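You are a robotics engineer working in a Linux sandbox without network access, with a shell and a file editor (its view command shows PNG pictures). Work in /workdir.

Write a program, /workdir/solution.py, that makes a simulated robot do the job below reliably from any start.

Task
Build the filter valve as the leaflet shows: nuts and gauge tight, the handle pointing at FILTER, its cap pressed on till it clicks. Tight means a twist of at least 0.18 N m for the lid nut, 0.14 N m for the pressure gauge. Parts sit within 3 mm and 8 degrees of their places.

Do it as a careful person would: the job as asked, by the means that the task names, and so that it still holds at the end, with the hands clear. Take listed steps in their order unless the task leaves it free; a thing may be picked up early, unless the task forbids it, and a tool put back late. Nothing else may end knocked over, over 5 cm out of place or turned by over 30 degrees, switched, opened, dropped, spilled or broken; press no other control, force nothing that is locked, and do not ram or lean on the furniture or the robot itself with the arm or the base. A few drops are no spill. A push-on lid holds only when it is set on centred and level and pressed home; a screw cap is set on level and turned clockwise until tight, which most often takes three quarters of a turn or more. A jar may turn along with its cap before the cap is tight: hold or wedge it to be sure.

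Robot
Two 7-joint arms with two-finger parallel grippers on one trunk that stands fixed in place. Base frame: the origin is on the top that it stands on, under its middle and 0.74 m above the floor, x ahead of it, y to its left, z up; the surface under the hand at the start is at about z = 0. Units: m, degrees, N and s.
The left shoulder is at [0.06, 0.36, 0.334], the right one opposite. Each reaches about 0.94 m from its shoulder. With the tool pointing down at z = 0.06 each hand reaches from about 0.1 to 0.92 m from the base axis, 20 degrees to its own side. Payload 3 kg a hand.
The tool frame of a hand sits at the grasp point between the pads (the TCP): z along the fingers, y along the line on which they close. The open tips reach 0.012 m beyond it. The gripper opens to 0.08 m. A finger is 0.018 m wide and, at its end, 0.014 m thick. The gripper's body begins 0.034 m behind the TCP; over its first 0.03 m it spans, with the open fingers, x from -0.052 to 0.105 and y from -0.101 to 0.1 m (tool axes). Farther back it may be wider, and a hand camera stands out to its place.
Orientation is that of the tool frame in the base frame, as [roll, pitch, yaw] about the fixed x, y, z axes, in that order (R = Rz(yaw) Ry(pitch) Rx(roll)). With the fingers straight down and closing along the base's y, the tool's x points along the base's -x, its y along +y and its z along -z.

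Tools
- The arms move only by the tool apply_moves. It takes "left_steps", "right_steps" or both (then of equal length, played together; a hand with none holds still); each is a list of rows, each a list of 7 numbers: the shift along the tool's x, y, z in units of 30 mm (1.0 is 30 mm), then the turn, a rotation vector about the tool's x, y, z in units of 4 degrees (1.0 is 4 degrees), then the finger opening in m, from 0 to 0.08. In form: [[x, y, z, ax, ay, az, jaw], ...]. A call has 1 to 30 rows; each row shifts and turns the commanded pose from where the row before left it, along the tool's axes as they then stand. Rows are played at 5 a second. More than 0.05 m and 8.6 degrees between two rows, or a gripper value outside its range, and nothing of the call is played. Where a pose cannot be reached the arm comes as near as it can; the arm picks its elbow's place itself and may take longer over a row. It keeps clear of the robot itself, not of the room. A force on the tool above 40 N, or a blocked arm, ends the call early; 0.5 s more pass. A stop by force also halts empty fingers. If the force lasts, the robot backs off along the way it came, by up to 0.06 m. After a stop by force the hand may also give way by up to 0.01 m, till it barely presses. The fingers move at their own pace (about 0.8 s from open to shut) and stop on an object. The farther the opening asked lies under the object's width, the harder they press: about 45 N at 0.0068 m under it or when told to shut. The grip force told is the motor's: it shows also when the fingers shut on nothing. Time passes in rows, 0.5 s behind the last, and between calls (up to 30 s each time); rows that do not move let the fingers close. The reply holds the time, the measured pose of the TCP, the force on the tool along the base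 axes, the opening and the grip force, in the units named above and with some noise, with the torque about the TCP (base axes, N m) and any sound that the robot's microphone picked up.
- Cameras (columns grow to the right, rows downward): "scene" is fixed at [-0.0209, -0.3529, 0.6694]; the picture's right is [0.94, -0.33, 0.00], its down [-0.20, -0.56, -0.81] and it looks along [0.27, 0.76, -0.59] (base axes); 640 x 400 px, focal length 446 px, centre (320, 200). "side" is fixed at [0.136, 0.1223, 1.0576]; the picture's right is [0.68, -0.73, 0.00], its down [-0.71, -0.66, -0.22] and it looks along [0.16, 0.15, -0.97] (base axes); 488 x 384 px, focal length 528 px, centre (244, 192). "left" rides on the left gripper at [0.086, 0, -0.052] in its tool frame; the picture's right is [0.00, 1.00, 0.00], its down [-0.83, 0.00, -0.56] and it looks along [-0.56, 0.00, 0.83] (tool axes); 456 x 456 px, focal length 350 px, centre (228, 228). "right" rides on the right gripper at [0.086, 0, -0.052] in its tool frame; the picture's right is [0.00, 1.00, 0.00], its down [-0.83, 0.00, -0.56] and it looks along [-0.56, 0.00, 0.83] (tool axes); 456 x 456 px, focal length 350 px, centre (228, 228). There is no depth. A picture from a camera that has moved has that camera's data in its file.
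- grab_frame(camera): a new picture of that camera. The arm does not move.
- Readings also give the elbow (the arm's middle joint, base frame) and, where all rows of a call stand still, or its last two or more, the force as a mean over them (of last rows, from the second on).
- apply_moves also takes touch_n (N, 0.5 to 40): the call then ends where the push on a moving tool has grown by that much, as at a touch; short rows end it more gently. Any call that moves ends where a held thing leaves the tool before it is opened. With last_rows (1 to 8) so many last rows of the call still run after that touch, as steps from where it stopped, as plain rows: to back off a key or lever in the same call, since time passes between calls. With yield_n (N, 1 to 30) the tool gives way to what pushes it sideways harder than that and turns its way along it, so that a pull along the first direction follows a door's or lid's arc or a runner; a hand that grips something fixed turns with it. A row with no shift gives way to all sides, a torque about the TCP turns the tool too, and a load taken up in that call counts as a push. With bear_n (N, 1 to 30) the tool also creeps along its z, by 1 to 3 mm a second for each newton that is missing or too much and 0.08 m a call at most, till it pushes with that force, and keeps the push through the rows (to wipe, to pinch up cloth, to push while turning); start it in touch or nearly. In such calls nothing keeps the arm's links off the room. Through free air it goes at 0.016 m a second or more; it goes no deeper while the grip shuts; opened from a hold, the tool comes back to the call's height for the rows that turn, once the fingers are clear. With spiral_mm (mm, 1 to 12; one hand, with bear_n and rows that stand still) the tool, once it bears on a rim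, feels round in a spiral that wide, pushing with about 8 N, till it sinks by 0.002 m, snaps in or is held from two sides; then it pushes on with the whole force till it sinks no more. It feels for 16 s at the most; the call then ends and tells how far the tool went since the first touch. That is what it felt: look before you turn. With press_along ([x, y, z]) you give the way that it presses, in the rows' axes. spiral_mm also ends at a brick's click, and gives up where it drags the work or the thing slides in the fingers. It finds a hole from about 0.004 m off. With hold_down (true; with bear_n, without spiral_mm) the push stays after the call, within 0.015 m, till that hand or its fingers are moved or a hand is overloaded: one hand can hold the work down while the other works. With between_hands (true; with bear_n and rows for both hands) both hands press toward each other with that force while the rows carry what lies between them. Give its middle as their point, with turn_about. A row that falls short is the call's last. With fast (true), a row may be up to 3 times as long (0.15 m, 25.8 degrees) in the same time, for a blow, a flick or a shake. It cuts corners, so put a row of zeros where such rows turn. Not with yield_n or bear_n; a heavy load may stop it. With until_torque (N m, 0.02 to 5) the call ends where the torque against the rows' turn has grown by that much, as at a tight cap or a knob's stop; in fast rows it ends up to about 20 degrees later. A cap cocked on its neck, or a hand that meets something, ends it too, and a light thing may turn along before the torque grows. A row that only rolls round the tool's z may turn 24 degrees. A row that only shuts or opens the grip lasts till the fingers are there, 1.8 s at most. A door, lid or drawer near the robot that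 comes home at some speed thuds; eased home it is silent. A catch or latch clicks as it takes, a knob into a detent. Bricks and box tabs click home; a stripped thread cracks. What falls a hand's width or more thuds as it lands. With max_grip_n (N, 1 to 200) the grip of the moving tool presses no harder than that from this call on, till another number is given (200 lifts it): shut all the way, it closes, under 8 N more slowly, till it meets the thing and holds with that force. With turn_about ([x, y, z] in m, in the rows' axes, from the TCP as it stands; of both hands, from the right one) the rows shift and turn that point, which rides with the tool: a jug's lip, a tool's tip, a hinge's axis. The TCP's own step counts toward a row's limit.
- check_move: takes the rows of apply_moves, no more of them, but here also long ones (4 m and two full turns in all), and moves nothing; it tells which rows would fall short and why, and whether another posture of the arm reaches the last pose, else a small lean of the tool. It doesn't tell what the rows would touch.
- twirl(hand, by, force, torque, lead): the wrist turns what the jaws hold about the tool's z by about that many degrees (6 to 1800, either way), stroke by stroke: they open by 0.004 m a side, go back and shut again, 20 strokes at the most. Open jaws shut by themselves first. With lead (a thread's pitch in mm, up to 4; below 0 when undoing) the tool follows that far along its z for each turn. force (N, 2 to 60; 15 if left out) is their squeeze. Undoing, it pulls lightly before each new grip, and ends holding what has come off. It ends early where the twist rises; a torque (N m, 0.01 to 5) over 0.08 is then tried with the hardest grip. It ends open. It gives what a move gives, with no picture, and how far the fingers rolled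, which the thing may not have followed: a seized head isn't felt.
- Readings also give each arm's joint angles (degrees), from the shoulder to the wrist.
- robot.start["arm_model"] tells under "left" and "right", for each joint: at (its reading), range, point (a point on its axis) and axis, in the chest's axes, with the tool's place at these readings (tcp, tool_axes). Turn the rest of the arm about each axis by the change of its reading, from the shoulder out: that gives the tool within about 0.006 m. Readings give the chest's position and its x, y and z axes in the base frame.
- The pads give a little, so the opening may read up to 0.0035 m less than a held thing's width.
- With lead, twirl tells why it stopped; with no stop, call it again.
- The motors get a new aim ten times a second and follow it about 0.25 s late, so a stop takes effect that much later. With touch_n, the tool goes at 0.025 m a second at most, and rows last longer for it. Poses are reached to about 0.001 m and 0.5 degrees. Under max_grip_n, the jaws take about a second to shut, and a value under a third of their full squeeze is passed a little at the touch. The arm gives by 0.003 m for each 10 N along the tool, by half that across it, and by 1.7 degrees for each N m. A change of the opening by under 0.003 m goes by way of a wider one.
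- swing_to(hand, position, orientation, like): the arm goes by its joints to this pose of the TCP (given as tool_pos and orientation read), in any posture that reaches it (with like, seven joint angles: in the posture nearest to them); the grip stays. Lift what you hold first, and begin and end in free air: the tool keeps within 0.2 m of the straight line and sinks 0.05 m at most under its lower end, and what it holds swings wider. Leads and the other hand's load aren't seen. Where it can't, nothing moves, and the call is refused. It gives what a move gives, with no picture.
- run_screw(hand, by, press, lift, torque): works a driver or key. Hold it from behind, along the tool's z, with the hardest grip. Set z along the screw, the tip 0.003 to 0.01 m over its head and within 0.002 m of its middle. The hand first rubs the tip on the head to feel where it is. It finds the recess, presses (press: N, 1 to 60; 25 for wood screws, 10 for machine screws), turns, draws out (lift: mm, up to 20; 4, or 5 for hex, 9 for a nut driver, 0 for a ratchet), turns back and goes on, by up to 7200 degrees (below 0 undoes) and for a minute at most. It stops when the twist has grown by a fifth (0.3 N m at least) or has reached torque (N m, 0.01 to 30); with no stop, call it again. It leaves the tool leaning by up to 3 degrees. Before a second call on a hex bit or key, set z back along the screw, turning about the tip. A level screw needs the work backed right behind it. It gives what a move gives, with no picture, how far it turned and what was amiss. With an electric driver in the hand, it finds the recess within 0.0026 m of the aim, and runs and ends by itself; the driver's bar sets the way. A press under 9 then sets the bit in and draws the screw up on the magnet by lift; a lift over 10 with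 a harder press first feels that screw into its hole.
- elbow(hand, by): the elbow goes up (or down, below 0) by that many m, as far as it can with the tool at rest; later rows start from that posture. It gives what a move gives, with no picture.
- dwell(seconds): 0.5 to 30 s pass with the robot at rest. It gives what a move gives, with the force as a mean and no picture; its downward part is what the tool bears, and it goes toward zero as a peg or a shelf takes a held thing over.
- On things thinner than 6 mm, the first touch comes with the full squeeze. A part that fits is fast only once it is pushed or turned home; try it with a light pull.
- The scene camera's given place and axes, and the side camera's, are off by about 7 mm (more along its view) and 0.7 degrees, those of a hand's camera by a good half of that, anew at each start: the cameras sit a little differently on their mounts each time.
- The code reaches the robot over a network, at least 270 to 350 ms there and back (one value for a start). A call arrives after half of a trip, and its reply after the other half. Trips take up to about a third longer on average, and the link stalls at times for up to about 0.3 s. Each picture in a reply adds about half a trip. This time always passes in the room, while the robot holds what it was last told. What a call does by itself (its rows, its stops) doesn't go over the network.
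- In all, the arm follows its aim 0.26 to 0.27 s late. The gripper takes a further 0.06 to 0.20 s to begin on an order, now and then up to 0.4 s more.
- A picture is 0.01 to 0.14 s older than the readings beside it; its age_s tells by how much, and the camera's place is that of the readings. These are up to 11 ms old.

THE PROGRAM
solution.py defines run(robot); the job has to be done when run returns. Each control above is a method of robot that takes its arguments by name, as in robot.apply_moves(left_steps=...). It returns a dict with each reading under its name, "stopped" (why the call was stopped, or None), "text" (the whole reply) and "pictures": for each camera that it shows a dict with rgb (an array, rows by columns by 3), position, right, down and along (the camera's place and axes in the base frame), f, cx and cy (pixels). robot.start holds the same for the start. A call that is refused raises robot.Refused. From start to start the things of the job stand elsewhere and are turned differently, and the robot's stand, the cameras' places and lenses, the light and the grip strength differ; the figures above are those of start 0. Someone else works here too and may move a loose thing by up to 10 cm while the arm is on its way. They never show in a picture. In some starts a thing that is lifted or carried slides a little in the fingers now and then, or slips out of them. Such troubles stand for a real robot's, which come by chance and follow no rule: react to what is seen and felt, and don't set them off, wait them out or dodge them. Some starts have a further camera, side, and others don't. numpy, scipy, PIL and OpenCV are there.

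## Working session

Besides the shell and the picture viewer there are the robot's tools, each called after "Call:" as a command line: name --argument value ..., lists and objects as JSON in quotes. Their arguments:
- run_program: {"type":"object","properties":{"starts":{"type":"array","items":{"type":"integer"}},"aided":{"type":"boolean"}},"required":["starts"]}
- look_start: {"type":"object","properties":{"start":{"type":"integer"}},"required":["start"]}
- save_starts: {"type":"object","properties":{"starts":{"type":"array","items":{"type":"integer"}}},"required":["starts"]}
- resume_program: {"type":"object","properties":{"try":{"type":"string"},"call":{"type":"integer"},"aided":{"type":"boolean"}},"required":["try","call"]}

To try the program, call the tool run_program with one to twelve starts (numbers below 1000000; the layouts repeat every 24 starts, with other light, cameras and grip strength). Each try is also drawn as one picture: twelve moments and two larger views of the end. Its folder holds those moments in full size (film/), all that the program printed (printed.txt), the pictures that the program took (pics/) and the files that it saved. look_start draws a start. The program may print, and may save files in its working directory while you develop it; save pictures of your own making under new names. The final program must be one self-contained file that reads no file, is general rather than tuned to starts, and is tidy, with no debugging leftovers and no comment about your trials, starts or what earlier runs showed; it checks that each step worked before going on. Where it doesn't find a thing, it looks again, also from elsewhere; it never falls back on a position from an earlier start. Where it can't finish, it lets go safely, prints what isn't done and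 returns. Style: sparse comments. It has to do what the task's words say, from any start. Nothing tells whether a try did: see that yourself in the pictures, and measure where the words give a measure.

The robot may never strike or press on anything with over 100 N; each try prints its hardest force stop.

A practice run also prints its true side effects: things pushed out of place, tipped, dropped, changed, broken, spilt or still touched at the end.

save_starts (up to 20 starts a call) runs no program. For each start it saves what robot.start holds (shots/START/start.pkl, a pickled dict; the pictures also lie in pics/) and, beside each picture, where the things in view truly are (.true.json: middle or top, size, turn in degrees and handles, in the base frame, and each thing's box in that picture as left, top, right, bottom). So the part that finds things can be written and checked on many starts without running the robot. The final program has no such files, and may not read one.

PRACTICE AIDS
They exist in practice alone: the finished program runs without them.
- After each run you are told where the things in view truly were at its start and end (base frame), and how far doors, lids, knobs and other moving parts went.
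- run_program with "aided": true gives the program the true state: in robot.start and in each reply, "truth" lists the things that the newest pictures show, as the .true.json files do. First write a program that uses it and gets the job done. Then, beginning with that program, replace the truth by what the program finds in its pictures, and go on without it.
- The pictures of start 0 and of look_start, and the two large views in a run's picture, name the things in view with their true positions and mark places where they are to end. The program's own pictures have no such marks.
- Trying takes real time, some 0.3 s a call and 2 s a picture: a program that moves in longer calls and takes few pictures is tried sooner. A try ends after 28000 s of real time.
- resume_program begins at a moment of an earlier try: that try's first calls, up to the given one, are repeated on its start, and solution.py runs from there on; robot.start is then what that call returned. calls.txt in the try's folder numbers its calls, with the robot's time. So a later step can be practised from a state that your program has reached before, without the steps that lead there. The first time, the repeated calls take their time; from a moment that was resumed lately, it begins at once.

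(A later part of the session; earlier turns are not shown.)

View /workdir/pics/a.png

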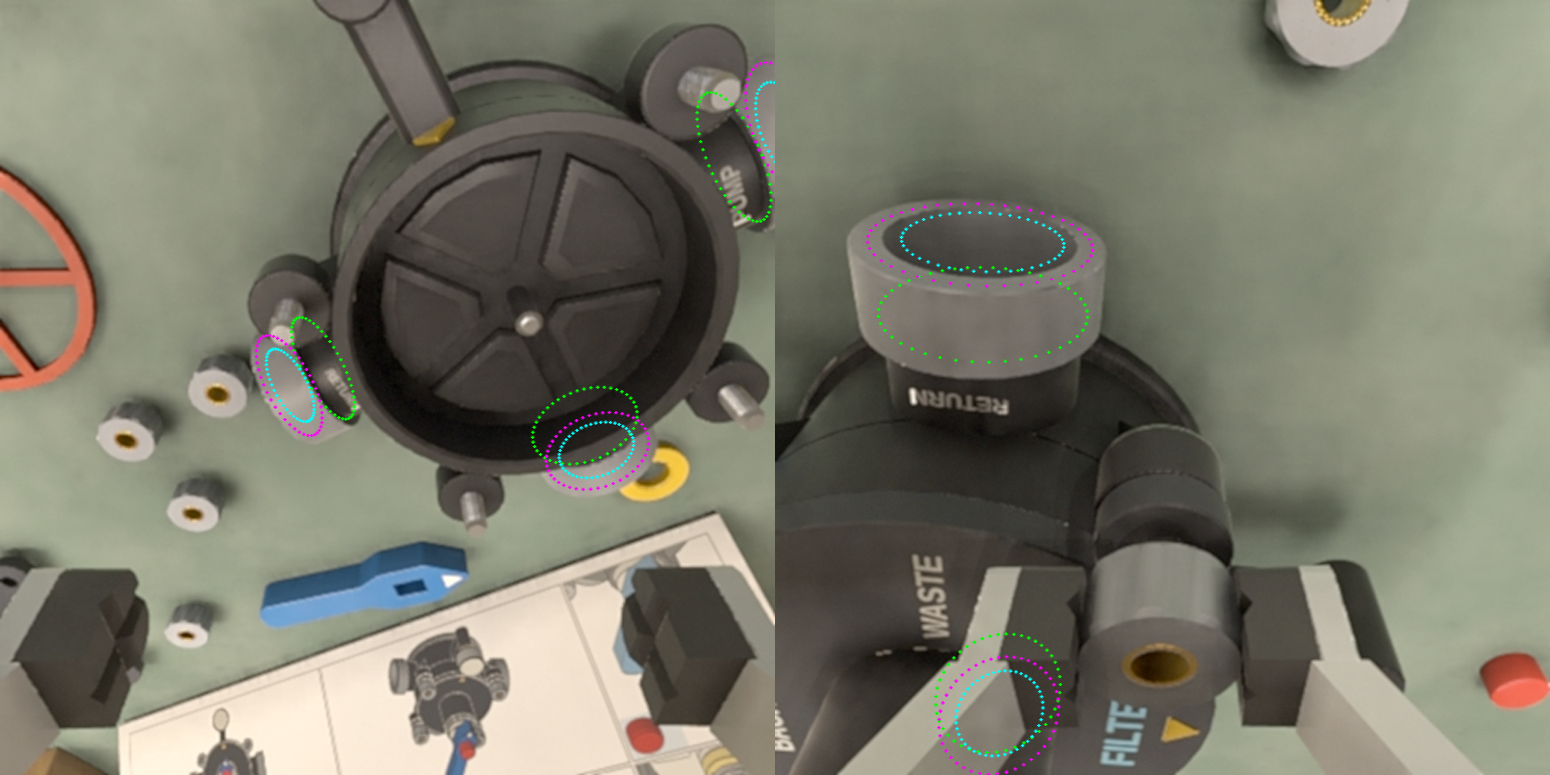

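```bash
cd /workdir; ls; ls src dev; wc -l src/*.py; cat build.sh; cat src/00_head.py src/10_kin.py
```

```text
build.sh
dev
lay.py
lay2.py
mont.py
pics
runs
shm.py
shots
solution.py
src
start0
dev:
__pycache__
ba.py
crop.py
devjob.py
ex.py
fake.py
main1.py
meas.py
mfit.py
sol.py
t1.py
t2.py
t3.py
t4.py
t5.py
t6.py
t7.py
t8.py
t9.py
truth.py

src:
00_head.py
10_kin.py
20_parts.py
30_vision.py
40_arm.py
60_job.py
    9 src/00_head.py
  134 src/10_kin.py
  138 src/20_parts.py
  163 src/30_vision.py
  270 src/40_arm.py
  212 src/60_job.py
  926 total
cat /workdir/src/*.py > /workdir/dev/sol.py
"""Builds the filter valve as its leaflet shows, with the left hand and its camera."""

import cv2
import numpy as np
from scipy import ndimage
from scipy.optimize import least_squares
from scipy.spatial.transform import Rotation


# ---------------------------------------------------------------- geometry

def turn(axis, degrees):
    """Rotation matrices about x, y or z (0, 1, 2) for any array of angles."""
    a = np.radians(np.asarray(degrees, float))
    i, j = (axis + 1) % 3, (axis + 2) % 3
    m = np.zeros(a.shape + (3, 3))
    m[..., axis, axis] = 1
    m[..., i, i] = m[..., j, j] = np.cos(a)
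    m[..., j, i] = np.sin(a)
    m[..., i, j] = -np.sin(a)
    return m


def wrap(angle, period=360.0):
    return (angle + period / 2) % period - period / 2


def heading(v):
    return float(np.degrees(np.arctan2(v[1], v[0])))


def unit(degrees):
    return turn(2, degrees)[..., 0]


def rotvec(m):
    return Rotation.from_matrix(m).as_rotvec(degrees=True)


def from_rotvec(v):
    return Rotation.from_rotvec(v, degrees=True).as_matrix()


def tool_axes(yaw, lean=0.0, roll=0.0):
    """Fingers down with the camera toward `yaw`; lean tips the hand toward its camera, roll toward a finger."""
    return turn(2, yaw) @ turn(1, lean) @ turn(0, 180.0 + np.asarray(roll))


# ---------------------------------------------------------------- arm model

UPPER, CRANK, FOREARM, WRIST, FLANGE = 0.316, 0.0825, 0.384, 0.088, 0.207

# Balls round the links: (link, x, y, z, radius).
BALLS = np.array([
    (0, 0, 0, -0.30, 0.072), (0, 0, 0, -0.23, 0.064), (0, -0.08, 0, -0.28, 0.08),
    (1, 0, 0, -0.16, 0.058), (1, 0, -0.03, -0.09, 0.06), (1, 0, -0.07, 0, 0.06), (1, 0, 0, 0, 0.058),
    (2, 0, 0.07, 0, 0.06), (2, 0, 0.03, 0.09, 0.06), (2, 0, 0, 0.16, 0.058),
    (3, 0, 0, 0.22, 0.058), (3, 0.045, 0.03, 0.275, 0.058),
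    (4, 0, 0.055, 0, 0.056), (4, 0, -0.055, 0, 0.056), (4, -0.04, -0.03, 0.045, 0.058), (4, -0.0825, 0, 0.1, 0.058),
    (5, 0, 0, -0.225, 0.058), (5, 0, 0.045, -0.16, 0.04), (5, 0, 0.08, -0.09, 0.035), (5, 0, 0.075, 0, 0.055),
    (6, 0, 0, 0, 0.052), (6, -0.088, 0, -0.035, 0.048), (6, -0.088, 0, 0.02, 0.048),
    (7, 0, 0, -0.125, 0.047), (7, 0.09, 0, -0.058, 0.02), (7, -0.035, 0, -0.065, 0.02), (7, 0, 0, -0.005, 0.018),
    *[(7, 0, y, z, 0.03) for y in (-0.075, -0.025, 0.025, 0.075) for z in (-0.062, -0.1)]])
BALL_LINK, BALL_AT, BALL_RADIUS = BALLS[:, 0].astype(int), BALLS[:, 1:4], BALLS[:, 4]
TRUNK, LIMB = BALL_LINK <= 2, BALL_LINK >= 5


class Kinematics:
    def __init__(self, start, hand):
        model = start["arm_model"][hand]
        self.shoulder = np.array(model["point"][0]) + start["chest position"]
        self.limits = np.array(model["range"], float)
        side = np.sign(model["axis"][0][2])
        self.sign = np.array([side, 1, side, 1, side, 1, side])

    def frames(self, q):
        """Origins and axes of the stand, the six links and the tool."""
        a = np.asarray(q, float) * self.sign
        axes = [np.broadcast_to(np.eye(3), a.shape[:-1] + (3, 3))]
        for joint in range(7):
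            axes.append(axes[-1] @ turn(1 if joint % 2 else 2, a[..., joint]))
        shoulder = np.broadcast_to(self.shoulder, a.shape[:-1] + (3,))
        elbow = shoulder + axes[3] @ [CRANK, 0, UPPER]
        wrist = elbow + axes[4] @ [-CRANK, 0, FOREARM]
        tcp = wrist + axes[6] @ [-WRIST, 0, FLANGE]
        return np.stack([shoulder] * 4 + [elbow, wrist, wrist, tcp], -2), np.stack(axes, -3)

    def tool(self, q):
        origins, axes = self.frames(q)
        return origins[..., 7, :], axes[..., 7, :, :]

    def balls(self, q):
        origins, axes = self.frames(q)
        return origins[..., BALL_LINK, :] + (axes[..., BALL_LINK, :, :] @ BALL_AT[..., None])[..., 0]

    def slack(self, q):
        return np.minimum(q - self.limits[:, 0], self.limits[:, 1] - q)

    def postures(self, p, R, step=4.0):
        """All joint angles that give this tool pose, sampled along the last joint."""
        q7 = np.arange(self.limits[6, 0] + step / 2, self.limits[6, 1], step) * self.sign[6]
        R6 = R @ turn(2, -q7)
        reach = p - R6 @ [-WRIST, 0, FLANGE] - self.shoulder
        l1, l2 = np.hypot(UPPER, CRANK), np.hypot(FOREARM, CRANK)
        found = []
        with np.errstate(invalid="ignore"):
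            bend = np.arccos(((reach ** 2).sum(1) - l1 ** 2 - l2 ** 2) / (2 * l1 * l2))
            q4 = np.degrees(np.arctan(CRANK / UPPER) + np.arctan(CRANK / FOREARM) + bend)
            v4 = turn(1, -q4) @ [CRANK, 0, UPPER] + [-CRANK, 0, FOREARM]
            v6 = np.einsum("nij,ni->nj", R6, reach)
            spread = np.arccos(v4[:, 2] / np.hypot(v6[:, 0], v6[:, 2]))
            for way in (-1, 1):
                q6 = wrap(np.degrees(way * spread - np.arctan2(v6[:, 0], v6[:, 2])) - 70) + 70
                u = np.einsum("nij,nj->ni", turn(1, q6), v6)
                q5 = wrap(np.degrees(np.arctan2(0, v4[:, 0]) - np.arctan2(u[:, 1], u[:, 0])))
                R3 = R6 @ turn(1, -q6) @ turn(2, -q5) @ turn(1, -q4)
                for s in (-1, 1):
                    q1 = np.degrees(np.arctan2(s * R3[:, 1, 2], s * R3[:, 0, 2]))
                    q2 = s * np.degrees(np.arccos(R3[:, 2, 2]))
                    q3 = np.degrees(np.arctan2(s * R3[:, 2, 1], -s * R3[:, 2, 0]))
                    found.append(np.stack([q1, q2, q3, q4, q5, q6, q7], 1) * self.sign)
            found = np.concatenate(found)
            return found[(self.slack(found) > 0).all(1)]

    def follow(self, q, p, R, steps=6):
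        """Carry postures to a nearby pose with the least joint motion; also tells which of them arrive."""
        q = np.array(q, float)
        for left in [*range(steps, 0, -1), 1, 1]:
            origins, axes = self.frames(q)
            tcp = origins[:, 7]
            joint = np.stack([axes[:, k + 1, :, 1 if k % 2 else 2] for k in range(7)], 1) * self.sign[:, None]
            J = np.concatenate([np.cross(joint, tcp[:, None] - origins[:, 1:]), 0.2 * joint], 2)
            miss = np.c_[p - tcp, 0.2 * np.radians(rotvec(R @ axes[:, 7].transpose(0, 2, 1)))]
            push = np.linalg.solve(J.transpose(0, 2, 1) @ J + 1e-5 * np.eye(6), miss[..., None] / left)
            q = q + np.degrees(J @ push)[..., 0]
        return q, np.linalg.norm(miss, axis=1) < 0.002


def ball_gap(a, b, use_a=slice(None), use_b=slice(None)):
    apart = np.linalg.norm(a[..., use_a, None, :] - b[..., None, use_b, :], axis=-1)
    return (apart - BALL_RADIUS[use_a, None] - BALL_RADIUS[use_b]).min((-1, -2))
```

```bash
cd /workdir; cat src/20_parts.py src/30_vision.py
```

```text
# ---------------------------------------------------------------- the parts

class Shape:
    """A part in its own frame (given in mm): upright cylinders, and the circles and lines that show as edges."""

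    def __init__(self, solids, rims=(), lines=(), sides=()):
        self.solids = self.opaque = np.array(solids, float).reshape(-1, 5) / 1000
        self.sides = np.array(sides, float).reshape(-1, 5) / 1000
        points, tangents = [], []
        for x, y, r, z in rims:
            angles = np.linspace(0, 360, int(np.clip(4 * r, 20, 110)), endpoint=False)
            points.append([x, y, z] + r * unit(angles))
            tangents.append(unit(angles + 90))
        for x0, y0, x1, y1, z in lines:
            run = np.array([x1 - x0, y1 - y0, 0.0])
            share = np.linspace(0.1, 0.9, max(3, int(np.linalg.norm(run) / 2)))
            points.append([x0, y0, z] + share[:, None] * run)
            tangents.append(np.tile(run / np.linalg.norm(run), (len(share), 1)))
        self.points, self.tangents = np.vstack(points) / 1000, np.vstack(tangents)
        self.radius = (np.hypot(*self.solids[:, :2].T) + self.solids[:, 2]).max()
        self.height = self.solids[:, 4].max()

    def edges(self, eye):
        """Edge points and their directions as seen from `eye`, with the cylinders' outlines."""
        points, tangents = [self.points], [self.tangents]
        for x, y, r, z0, z1 in self.sides:
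            toward = eye[:2] - [x, y]
            far = np.linalg.norm(toward)
            if far > 2 * r:
                heights = np.arange(z0 + 0.001, z1, 0.0015)[:, None] * [0, 0, 1]
                for way in (-1, 1):
                    points.append([x, y, 0] + r * unit(heading(toward) + way * np.degrees(np.arccos(r / far))) + heights)
                    tangents.append(np.tile([0.0, 0, 1], (len(heights), 1)))
        return np.vstack(points), np.vstack(tangents)


class Assembly(Shape):
    """The body together with the parts that have been fitted to it."""

    def __init__(self):
        super().__init__(BODY_SOLIDS, BODY_RIMS)

    def add(self, shape, at):
        shift = np.array([at[0], at[1], 0, at[2], at[2]])
        self.solids = self.opaque = np.vstack([self.solids, shape.solids + shift])
        self.sides = np.vstack([self.sides, shape.sides + shift])
        self.points = np.vstack([self.points, shape.points + at])
        self.tangents = np.vstack([self.tangents, shape.tangents])
        self.height = self.solids[:, 4].max()


class Coil(Shape):
    def __init__(self, r, wire, pitch, top, turns):
        super().__init__([(0, 0, r + wire, 0, top + wire)], [(0, 0, r, 0)])
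        self.wire, self.angles = wire / 1000, np.linspace(-360 * turns, 0, int(60 * turns))
        self.middle = (r * unit(self.angles) + (top + pitch * self.angles / 360)[:, None] * [0, 0, 1]) / 1000
        self.along = unit(self.angles + 90) + [0, 0, pitch / (2 * np.pi * r)]
        self.opaque = np.zeros((0, 5))

    def edges(self, eye):
        """The outlines of the wire's end turns, where they stand against the background."""
        out = np.cross(self.along, eye - self.middle)
        out *= self.wire / np.linalg.norm(out, axis=1, keepdims=True)
        facing = unit(self.angles) @ unit(heading(eye))
        top, bottom = self.angles > -355, self.angles < self.angles[0] + 355
        outer, inner = (top & (facing < 0.2)) | (bottom & (facing > 0.2)), top & (facing > 0.3)
        return (np.vstack([(self.middle + out)[outer], (self.middle - out)[inner]]),
                np.vstack([self.along[outer], self.along[inner]]))


def outline(corners, z):
    return [(*a, *b, z) for a, b in zip(corners, corners[1:] + corners[:1])]


def mirrored(half):
    return half + [(-x, y) for x, y in reversed(half) if x]


def ring(r, hole, h):
    return Shape([(0, 0, r, 0, h)], [(0, 0, r - 0.1, 0.5), (0, 0, r, h - 0.4), (0, 0, hole, h)])


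def spokes():
    for angle in range(90, 450, 72):
        out, across = unit(angle)[:2], unit(angle + 90)[:2]
        for way in (-2.6, 2.6):
            yield (*(13 * out + way * across), *(46 * out + way * across), 5)


# The gauge post, the lid's FILTER mark and the handle's tip all lie toward -y.
STUDS = [(59.25, -41.47), (-59.25, -41.47), (-46.47, 55.39), (46.47, 55.39)]
POST = (0, -102.4)
PORTS = [(72, 0), (-72, 0), (0, 72)]
BODY_SOLIDS = ([(0, 0, 60, 0, 66), (*POST, 10.8, 25, 61.5), (*POST, 4.5, 0, 68.5), (0, -80, 10, 25, 46)]
               + [(*s, 12.4, 54, 66) for s in STUDS] + [(*s, 4, 0, 82) for s in STUDS]
               + [(*p, 24, 0, 48) for p in PORTS])
BODY_RIMS = ([(0, 0, 59.9, 66.1), (0, 0, 55.1, 66.1), (*POST, 10.8, 61.5), (*POST, 3.9, 68.5)]
             + [(*s, 12.36, 66) for s in STUDS] + [(*s, 3.2, 82) for s in STUDS])
HANDLE_OUTLINE = mirrored([(0, -33.8), (15, -12), (15, 14), (9, 25.5), (9.8, 81), (4, 88)])

SHAPES = {
    "gasket": Shape([(0, 0, 53.3, 0, 5), (0, 0, 11, 0, 17)],
                    [(0, 0, 53.1, 5), (0, 0, 47.1, 5), (0, 0, 10.9, 17), (0, 0, 4.2, 17)], spokes()),
    "rotor": Shape([(0, 0, 51.3, 0, 8.5), (0, 0, 16.5, 0, 23), (0, 0, 8, 0, 94), (0, 0, 2.5, 0, 100.5)],
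                   [(0, 0, 51.2, 8.5)], sides=[(0, 0, 8, 30, 74)]),
    "seat": ring(17, 9.6, 8),
    "collar": ring(21.3, 8.2, 8),
    "spring": Coil(12.9, 1.4, 4.0, 17.8, 4),
    "lid": Shape([(0, 0, 60.7, 0, 14), (0, 0, 24.5, 0, 56)] + [(*s, 12.4, 6, 14) for s in STUDS],
                 [(0, 0, 60.6, 14), (0, 0, 24.4, 56), (0, 0, 8.4, 56)]
                 + [(*s, r, 14) for s in STUDS for r in (12.4, 4.55)]),
    "nut": Shape([(0, 0, 12.4, 0, 16)], [(0, 0, 12.2, 16), (0, 0, 4.3, 16), (0, 0, 6.2, 16)]),
    "gauge": Shape([(0, 0, 21, 11, 30), (0, 0, 12, 0, 11)], [(0, 0, 19.4, 30.2)], sides=[(0, 0, 21, 12, 28)]),
    "handle": Shape([(0, 0, 15, 0, 18), (0, -17, 9, 0, 18)] + [(0, y, 9, 0, 18) for y in range(20, 81, 12)],
                    lines=outline(HANDLE_OUTLINE, 17.8) + outline(mirrored([(5.6, -8.5), (5.6, 8.5)]), 18)
                    + outline(mirrored([(0, -29.7), (5.3, -19.3)]), 18)),
    "cap": Shape([(0, 0, 12.3, 0, 11.5)], [(0, 0, 12.3, 0.3), (0, 0, 11.7, 11.4)], sides=[(0, 0, 12.3, 0, 10)]),
}


class Part:
    def __init__(self, kind, xy, yaw=0.0):
        self.kind, self.shape = kind, Assembly() if kind == "body" else SHAPES[kind]
        self.p, self.R = np.array([xy[0], xy[1], 0.0]), turn(2, yaw)

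    @property
    def yaw(self):
        return heading(self.R[:, 0])

    def at(self, x=0.0, y=0.0, z=0.0):
        """The place of a point given in the part's own mm."""
        return self.p + self.R @ [x, y, z] / 1000

    def cylinders(self):
        s = self.shape.solids
        return np.c_[self.p[:2] + s[:, :2] @ self.R[:2, :2].T, s[:, 2], s[:, 3:] + self.p[2]]


# ---------------------------------------------------------------- measuring in pictures

CAMERA_AT = np.array([0.0866, 0.0, -0.0524])
CAMERA_ALONG = np.array([-0.562, 0.0, 0.827])


class Shot:
    """A picture of the hand camera; `mount` is the shared correction of its given place (mm, degrees)."""

    def __init__(self, picture, mount, gap):
        self.rgb, self.mount, self.gap = np.asarray(picture["rgb"]), mount, gap
        self.image = cv2.GaussianBlur((self.rgb / 255.0).astype(np.float32) ** 0.7, (0, 0), 0.7)
        self.f, self.centre = picture["f"], np.array([picture["cx"], picture["cy"]]) - 0.5
        u, _, vt = np.linalg.svd(np.array([picture["right"], picture["down"], picture["along"]], float).T)
        self.given = np.array(picture["position"], float), u @ vt
        right = np.array([0.0, 1.0, 0.0])
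        axes = self.given[1] @ np.array([right, np.cross(CAMERA_ALONG, right), CAMERA_ALONG])
        self.tool = self.given[0] - axes @ CAMERA_AT, axes

    def camera(self):
        eye, axes = self.given
        return eye + axes @ self.mount[:3] / 1000, axes @ from_rotvec(self.mount[3:])

    def project(self, points):
        eye, axes = self.camera()
        seen = (points - eye) @ axes
        return seen[..., :2] / np.maximum(seen[..., 2:], 1e-3) * self.f + self.centre

    def on_level(self, pixels, z):
        eye, axes = self.camera()
        xy = (np.asarray(pixels, float) - self.centre) / self.f
        rays = np.concatenate([xy, np.ones(xy.shape[:-1] + (1,))], -1) @ axes.T
        return eye + rays * ((z - eye[2]) / np.minimum(rays[..., 2], -1e-3))[..., None]

    def sample(self, pixels, image=None):
        pixels = np.asarray(pixels, np.float32)
        return cv2.remap(self.image if image is None else image, pixels[..., 0], pixels[..., 1],
                         cv2.INTER_LINEAR, borderMode=cv2.BORDER_REPLICATE)

    def shows(self, points, others=()):
        """Which points lie in the picture and behind neither a finger nor one of the other parts."""
        pixels = self.project(points)
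        clear = ((pixels > 5) & (pixels < np.array(self.rgb.shape[1::-1]) - 6)).all(-1)
        eye = self.camera()[0]
        origin, axes = self.tool
        start, run = (eye - origin) @ axes, (points - eye) @ axes + 1e-12
        for side in (-1, 1):
            for half, inner, outer, back, front in ((0.0105, -0.0005, 0.017, -0.013, 0.0135),
                                                    (0.0125, 0.003, 0.032, -0.05, -0.008)):
                corners = np.array([[-half, side * (self.gap / 2 + inner), back],
                                    [half, side * (self.gap / 2 + outer), front]])
                cuts = (corners[:, None] - start) / run
                clear &= cuts.min(0).max(-1) > np.minimum(cuts.max(0).min(-1), 1.0)
        for other in others:
            clear &= ~hidden((points - other.p) @ other.R, (eye - other.p) @ other.R, other.shape.solids, 0.002)
        return clear


def hidden(points, eye, solids, grow):
    """Whether the line of sight to each point passes through an upright cylinder."""
    run = (eye - points)[:, None]
    off = points[:, None, :2] - solids[:, :2]
    a, b = (run[..., :2] ** 2).sum(-1) + 1e-12, (off * run[..., :2]).sum(-1)
    root = b * b - a * ((off ** 2).sum(-1) - (solids[:, 2] + grow) ** 2)
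    half = np.sqrt(np.maximum(root, 0))
    low, high = [(z - points[:, None, 2]) / run[..., 2] for z in (solids[:, 3] - grow, solids[:, 4] + grow)]
    enter = np.maximum(np.maximum((-b - half) / a, np.minimum(low, high)), 0)
    return ((root > 0) & (enter < np.minimum((-b + half) / a, np.maximum(low, high)))).any(1)


def visible_edges(shot, part, others=()):
    """The part's edge points in view (own frame), their pixels and the edges' normals in the picture."""
    eye = (shot.camera()[0] - part.p) @ part.R
    points, tangents = part.shape.edges(eye)
    keep = ~hidden(points, eye, part.shape.opaque, -0.0007) & shot.shows(part.p + points @ part.R.T, others)
    points, tangents = points[keep], tangents[keep]
    pixels = shot.project(part.p + points @ part.R.T)
    along = shot.project(part.p + (points + 1e-4 * tangents) @ part.R.T) - pixels
    return points, pixels, along[:, ::-1] * [1, -1] / (np.linalg.norm(along, axis=1, keepdims=True) + 1e-12)


def find_edges(shot, pixels, normals, reach):
    """Offset and strength of the likeliest edge within `reach` pixels along each normal."""
    steps = np.arange(-reach - 1, reach + 1.01, 0.25)
    profile = shot.sample(pixels[:, None] + normals[:, None] * steps[:, None])
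    slope = np.linalg.norm(profile[:, 4:] - profile[:, :-4], axis=2)
    slope = ndimage.gaussian_filter1d(slope, 1.0, axis=1, mode="nearest")
    steps = steps[3:-3]
    before, middle, after = slope[:, :-2], slope[:, 1:-1], slope[:, 2:]
    peaks = np.where((middle >= after) & (middle > before), middle, 0)
    best = np.arange(len(pixels)), np.argmax(peaks * np.exp(-0.5 * (steps / reach) ** 2), 1)
    bend = np.minimum(before[best] - 2 * middle[best] + after[best], -1e-9)
    return steps[best[1]] + np.clip(0.125 * (before[best] - after[best]) / bend, -0.25, 0.25), peaks[best]


def search(shot, part, span, turns=(0.0,), others=(), directions=None, step=0.001):
    """Shift (within `span`) and turn the part to where its edges best match the picture."""
    directions = np.eye(3)[:2] if directions is None else np.asarray(directions)
    ticks = np.arange(-span, span + 1e-9, step)
    shifts = np.stack(np.meshgrid(ticks, ticks), -1).reshape(-1, 2) @ directions
    p, R = part.p, part.R
    soft = cv2.GaussianBlur(shot.image, (0, 0), max(0.5, 0.4 * step * shot.f / np.linalg.norm(shot.given[0] - p)))
    best = (-1.0, p, R)
    for angle in turns:
        part.R = R @ turn(2, angle)
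        points, _, normals = visible_edges(shot, part, others)
        if len(points) < 12:
            continue
        thin = slice(None, None, 1 + len(points) // 260)
        pixels = shot.project(p + shifts[:, None] + points[thin] @ part.R.T)
        across = np.linalg.norm(shot.sample(pixels + normals[thin], soft) - shot.sample(pixels - normals[thin], soft), axis=2)
        tangents = normals[thin, ::-1] * [1, -1]
        along = np.linalg.norm(shot.sample(pixels + tangents, soft) - shot.sample(pixels - tangents, soft), axis=2)
        score = np.sqrt(np.clip(across - 1.5 * along, 0, 0.25)).mean(1)
        if score.max() > best[0]:
            best = (score.max(), p + shifts[score.argmax()], part.R)
    _, part.p, part.R = best
    return best[0]


def fit(shots, part, free, others=(), reaches=(3, 2, 1.5, 1.2), frame=None, calibrate=False):
    """Refine the part's pose on its edges. `free` lists shifts (0-2) and turns (3-5) along `frame`'s axes.

    Returns the share of edge points that lie on an edge in the pictures."""
    frame = np.eye(3) if frame is None else frame
    free, mount = list(free), shots[0].mount
    p, R, first_mount = part.p, part.R, mount.copy()

    def place(x):
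        change = np.zeros(6)
        change[free] = x[:len(free)]
        part.p, part.R = p + frame @ change[:3] / 1000, from_rotvec(frame @ change[3:]) @ R
        if calibrate:
            mount[:] = first_mount + x[len(free):]

    def misses(x):
        place(x)
        return np.concatenate([((shot.project(part.p + points @ part.R.T) - goals) * normals).sum(1)
                               for shot, points, goals, normals in marks])

    x = np.zeros(len(free) + 6 * calibrate)
    for reach in reaches:
        marks, strengths = [], []
        for shot in shots:
            points, pixels, normals = visible_edges(shot, part, others)
            if len(points):
                offsets, strength = find_edges(shot, pixels, normals, reach)
                marks.append((shot, points, pixels + normals * offsets[:, None], normals))
                strengths.append(strength)
        if sum(map(len, strengths)) < 12:
            return 0.0
        trust = np.clip((np.concatenate(strengths) - 0.012) / 0.035, 0, 1)
        miss = misses(x)
        J = np.stack([(misses(x + 0.01 * e) - miss) / 0.01 for e in np.eye(len(x))], 1)
        move = np.zeros(len(x))
        for _ in range(5):
            weight = trust / (1 + ((miss + J @ move) / (reach / 3)) ** 2)
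            move = -np.linalg.solve(J.T @ (weight[:, None] * J) + 0.05 * np.eye(len(x)), J.T @ (weight * miss))
        x += move
        miss = misses(x)
    return float(np.mean((abs(miss) < 0.9) * trust))
```

```bash
cd /workdir; cat src/40_arm.py
```

```text
# ---------------------------------------------------------------- room and motion

def box_points(x, y, z, spacing=0.011):
    """Points on the sides and the front face of a box in the tool frame."""
    grid = np.meshgrid(*[np.linspace(a, b, int(np.ceil(abs(b - a) / s)) + 1)
                         for (a, b), s in zip((x, y, z), (spacing, spacing, 2 * spacing))])
    points = np.stack(grid, -1).reshape(-1, 3)
    return points[np.isin(points[:, 0], x) | np.isin(points[:, 1], y) | (points[:, 2] == max(z))]


PALM = np.vstack([box_points((-0.031, 0.031), (-0.101, 0.101), (-0.078, -0.034)),
                  box_points((-0.052, -0.04), (-0.019, 0.019), (-0.08, -0.04)),
                  box_points((0.072, 0.107), (-0.015, 0.015), (-0.07, -0.036))])


def finger_points(gap):
    tip = box_points((-0.009, 0.009), (gap / 2, gap / 2 + 0.014), (-0.008, 0.012), 0.009)
    shank = box_points((-0.011, 0.011), (gap / 2 + 0.01, gap / 2 + 0.026), (-0.034, -0.02))
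    one = np.vstack([tip, shank])
    return np.vstack([one, one * [1, -1, 1]])


class Room:
    """What the arm has to keep clear of: the parts, and a height map of everything else on the table."""

    CELL = 0.008
    LOW, HIGH = np.array([-0.2, -0.6, 0.0]), np.array([0.88, 1.1, 0.4])

    def __init__(self):
        self.parts, self.extra, self.field = [], np.zeros((0, 5)), None
        ticks = [np.arange(a, b, self.CELL) for a, b in zip(self.LOW, self.HIGH)]
        self.grid = np.stack(np.meshgrid(*ticks[:2], [0.0], indexing="ij"), -1)[:, :, 0]
        self.levels = ticks[2]

    def set_heights(self, heights):
        solid = (heights[..., None] > 0) & (self.levels <= heights[..., None])
        self.field = ((ndimage.distance_transform_edt(~solid) - ndimage.distance_transform_edt(solid))
                      * self.CELL - self.CELL / 2).astype(np.float32)

    def clearance(self, points, skip=()):
        """Distance of each point from the nearest obstacle other than the table, up to 0.15 m."""
        flat = points.reshape(-1, 3).astype(np.float32)
        gap = np.full(len(flat), 0.15, np.float32)
        if self.field is not None:
            cells = (flat - self.LOW).T / self.CELL
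            above = np.maximum(flat[:, 2] - self.HIGH[2], 0)
            gap = np.minimum(gap, ndimage.map_coordinates(self.field, cells, order=1, mode="nearest") + above)
        low, high = flat.min(0) - 0.15, flat.max(0) + 0.15
        for x, y, r, _, top in np.vstack([self.extra] + [p.cylinders() for p in self.parts if p not in skip]).tolist():
            if low[0] < x < high[0] and low[1] < y < high[1] and top > low[2]:
                out, up = np.hypot(flat[:, 0] - x, flat[:, 1] - y) - r, flat[:, 2] - top
                gap = np.minimum(gap, np.where((out > 0) & (up > 0), np.hypot(out, up), np.maximum(out, up)))
        return gap.reshape(points.shape[:-1])


class Trouble(Exception):
    """A step did not work as it should."""


class Arm:
    def __init__(self, robot, hand, state, room):
        self.robot, self.hand, self.state, self.room = robot, hand, state, room
        self.kin = Kinematics(robot.start, hand)
        self.aim, self.jaw = self.pose, 0.08
        self.mount = np.zeros(6)
        self.other = None
        self.load = np.zeros((0, 3))
        self.dice = np.random.default_rng(0)

    def read(self, name):
        return np.array(self.state[f"{self.hand}_{name}"], float)

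    @property
    def pose(self):
        return self.read("tool_pos"), Rotation.from_euler("xyz", self.read("orientation"), degrees=True).as_matrix()

    @property
    def q(self):
        return self.read("joint angles")

    @property
    def gap(self):
        return float(self.read("finger_gap"))

    def call(self, control, **arguments):
        reply = getattr(self.robot, control)(**arguments)
        self.state.update(reply)
        return reply

    def shot(self):
        picture = self.robot.grab_frame(camera=self.hand)["pictures"][self.hand]
        return Shot(picture, self.mount, self.gap)

    def rows(self, stops):
        """Rows through the given (place, axes, opening) stops, from the commanded pose on."""
        rows, (p0, R0) = [], self.aim
        for p, R, jaw in stops:
            rows.append([*(R0.T @ (p - p0) / 0.03).tolist(), *(rotvec(R0.T @ R) / 4).tolist(), float(jaw)])
            p0, R0 = p, R
        return {f"{self.hand}_steps": rows}

    def play(self, stops, **guards):
        """Play the stops; returns why the call was stopped, if it was."""
        for first in range(0, len(stops), 30):
            batch, start = stops[first:first + 30], self.aim
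            stopped = self.call("apply_moves", **self.rows(batch), **guards)["stopped"]
            self.aim, self.jaw = batch[-1][:2], batch[-1][2]
            if stopped or guards.keys() & {"bear_n", "yield_n"}:
                self.aim = self.pose
                if np.linalg.norm(rotvec(start[1].T @ batch[-1][1])) < 0.1 and "yield_n" not in guards:
                    self.aim = self.aim[0], start[1]
            if stopped:
                return stopped
        return None

    def path(self, p, R=None, step=0.02, jaw=None, ease=True, start=None):
        """Stops along a straight line that slow down toward its end."""
        p0, R0 = start or self.aim
        p, R = np.asarray(p, float), R0 if R is None else R
        twist = rotvec(R0.T @ R)
        count = max(np.linalg.norm(p - p0) / step, np.linalg.norm(twist) / 7, 1)
        if ease and np.linalg.norm(p - p0) > 0.004:
            shares = np.sin(np.linspace(0, np.pi / 2, int(np.ceil(1.6 * count)) + 3)[1:])
        else:
            shares = np.linspace(0, 1, int(np.ceil(count - 1e-6)) + 1)[1:]
        return [(p0 + s * (p - p0), R0 @ from_rotvec(s * twist), self.jaw if jaw is None else jaw) for s in shares]

    def line(self, p, R=None, step=0.02, jaw=None, ease=True, **guards):
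        return self.play(self.path(p, R, step, jaw, ease), **guards)

    def grip(self, jaw, force=200):
        return self.play([(*self.aim, jaw)] * 2, max_grip_n=force)

    def can_follow(self, *poses):
        reply = self.robot.check_move(**self.rows([(p, R, self.jaw) for p, R in poses]))
        return "fall short" not in reply["text"]

    def gaps(self, q, hand=True):
        """Clearance of postures from the robot itself and from the room."""
        balls = self.kin.balls(q)
        own = np.minimum(ball_gap(balls, balls, LIMB, TRUNK),
                         ball_gap(balls, self.other.kin.balls(self.other.q), ~TRUNK))
        links = (BALL_LINK > 2) & ((BALL_LINK < 7) | (BALL_AT[:, 2] < -0.11))
        points, radii = balls[..., links, :], BALL_RADIUS[links]
        if hand:
            p, R = self.kin.tool(q)
            carried = np.vstack([PALM[::5], finger_points(self.jaw)[::4], self.load])
            points = np.concatenate([points, p[..., None, :] + carried @ np.swapaxes(R, -1, -2)], -2)
            radii = np.r_[radii, np.zeros(len(carried))]
        return own, (np.minimum(self.room.clearance(points), points[..., 2]) - radii).min(-1)

    def route(self, goal):
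        """Postures to swing through on the way to `goal`, clear of the room and with the hand about upright."""
        start = self.q
        own, room = self.gaps(np.array([start, goal]))

        def clear(a, b):
            q = np.linspace(a, b, int(abs(b - a).max() / 3) + 3)
            p, R = self.kin.tool(q)
            own_gap, room_gap = self.gaps(q)
            need = 0.045
            for end, gap in zip((start, goal), room):
                away = np.linalg.norm(p - self.kin.tool(end)[0], axis=1)
                need = np.minimum(need, min(gap - 0.004, 0.8 * gap) + 0.25 * away)
            return (own_gap > min(own.min() - 0.003, 0.02)).all() and (room_gap > need).all() and R[:, 2, 2].max() < -0.6

        def branch(tree, toward, count):
            """A new leaf: straight above the root at first, later a random one that tends up and to the other end."""
            if count < 3:
                p, R = self.kin.tool(tree[0][0])
                return tree[0] + [self.kin.follow(tree[0], p + [0, 0, 0.06 * (count + 1)], R)[0][0]]
            stem = tree[self.dice.integers(len(tree))]
            leaves = stem[-1] + self.dice.normal(size=(max(4, 400 // count), 7)) * self.dice.uniform(6, 30)
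            p, R = self.kin.tool(leaves)
            merit = (np.minimum(p[:, 2], 0.26) - 0.4 * R[:, 2, 2] - np.linalg.norm(leaves - toward, axis=1) / 1000
                     - (self.kin.slack(leaves).min(1) < 4))
            return stem + [leaves[merit.argmax()]]

        if clear(start, goal):
            return [goal]
        trees = [[start]], [[goal]]
        for count in range(500):
            side = count % 2
            new = branch(trees[side], (goal, start)[side], count // 2)
            if self.kin.slack(new[-1]).min() < 3 or not clear(*new[-2:]):
                continue
            trees[side].append(new)
            for near in sorted(trees[1 - side], key=lambda way: np.linalg.norm(way[-1] - new[-1]))[:3]:
                if clear(new[-1], near[-1]):
                    way, short = (near + new[::-1] if side else new + near[::-1]), []
                    while len(way) > 1:
                        way = way[next(k for k in range(len(way) - 1, 0, -1) if k == 1 or clear(way[0], way[k])):]
                        short.append(way[0])
                    return short
        return None

    def swing(self, start, goal, longest=60.0):
        """Swing from posture to posture in legs, short enough to keep the arm on the checked way."""
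        span = abs(goal - start)[:6].max()
        if span <= longest:
            p, R = self.kin.tool(goal)
            try:
                reply = self.call("swing_to", hand=self.hand, position=p.tolist(), like=goal.tolist(),
                                  orientation=Rotation.from_matrix(R).as_euler("xyz", degrees=True).tolist())
                self.aim = self.pose if reply["stopped"] else (p, R)
                if reply["stopped"]:
                    raise Trouble("the arm was stopped on its way")
                return True
            except self.robot.Refused:
                if span < 5:
                    return False
        stops = np.linspace(start, goal, max(2, int(np.ceil(span / longest))) + 1)
        return all(self.swing(a, b) for a, b in zip(stops, stops[1:]))

    def travel(self, goal):
        route = self.route(goal)
        return route is not None and all(self.swing(a, b) for a, b in zip([self.q] + route, route))

    def plans(self, options, back, opening, skip=(), twist=0.0, floor=0.0008):
        """Rank ways to reach one of the (place, axes, cost) options from `back` m behind it."""
        places, axes, costs = map(np.array, zip(*options))
        hand = np.vstack([PALM, finger_points(opening)])
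        wanted = np.r_[np.full(len(PALM), 0.016), np.full(len(hand) - len(PALM), 0.008)]
        spare = np.full(len(options), 1.0)
        for angle in {-twist, 0.0, twist}:
            for behind in {0.0, back / 2}:
                points = places[:, None] + (hand - [0, 0, behind]) @ (axes @ turn(2, angle)).transpose(0, 2, 1)
                share = self.room.clearance(points, skip) / wanted
                spare = np.minimum(spare, np.where(points[..., 2] < floor, -9, share).min(1))
        costs = costs + 3 * (1 - spare) ** 2 + 4 * (spare < 0.25)
        found, tried, start = [], 0, self.q
        for k in np.argsort(costs):
            if spare[k] < 0.05:
                continue
            if tried >= 24 or (found and costs[k] > min(f[0] for f in found) + 0.5 and tried >= 6):
                break
            low = self.kin.postures(places[k], axes[k])
            low = low[(self.kin.slack(low) > np.r_[np.full(6, 3), twist + 8]).all(1)]
            if not len(low):
                continue
            high, arrived = self.kin.follow(low, places[k] - back * axes[k][:, 2], axes[k])
            both = np.array([low, high])
            own, room = (gap.min(0) for gap in self.gaps(both, hand=False))
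            slack = (self.kin.slack(both) - np.r_[np.zeros(6), twist]).min((0, 2))
            good = arrived & (slack > 3) & (own > 0.004) & (room > 0.01)
            cost = (costs[k] + 1.5 * np.clip(1 - slack / 20, 0, 1) ** 2 + 1.5 * np.clip(1 - own / 0.04, 0, 1) ** 2
                    + 2 * np.clip(1 - room / 0.06, 0, 1) ** 2 + np.linalg.norm(high - low, axis=1) / 80
                    + np.linalg.norm((high - start) * [1, 1, 1, 1, 1, 1, 0.4], axis=1) / 500
                    + (abs(high[:, 1]) / 110) ** 4)
            chosen = []
            for i in np.flatnonzero(good)[np.argsort(cost[good])]:
                if len(chosen) < 3 and all(abs(high[i] - high[j]).max() > 40 for j in chosen):
                    chosen.append(i)
                    found.append((cost[i], k, high[i]))
            tried += bool(chosen)
        return sorted(found, key=lambda f: f[0])

    def approach(self, options, back, opening, **limits):
        """Go to `back` m behind the best option that the arm can reach; returns that option's place and axes."""
        for _, k, posture in self.plans(options, back, opening, **limits)[:12]:
            p, R, _ = options[k]
            if self.travel(posture):
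                self.aim = (p - back * R[:, 2], R)
                twist = limits.get("twist", 0.0)
                ends = [(p, R @ turn(2, angle)) for angle in ((0, -twist, 0, twist) if twist else (0,))]
                if not back or self.can_follow(*ends):
                    return p, R
        raise Trouble("no way for the arm to get there")
```

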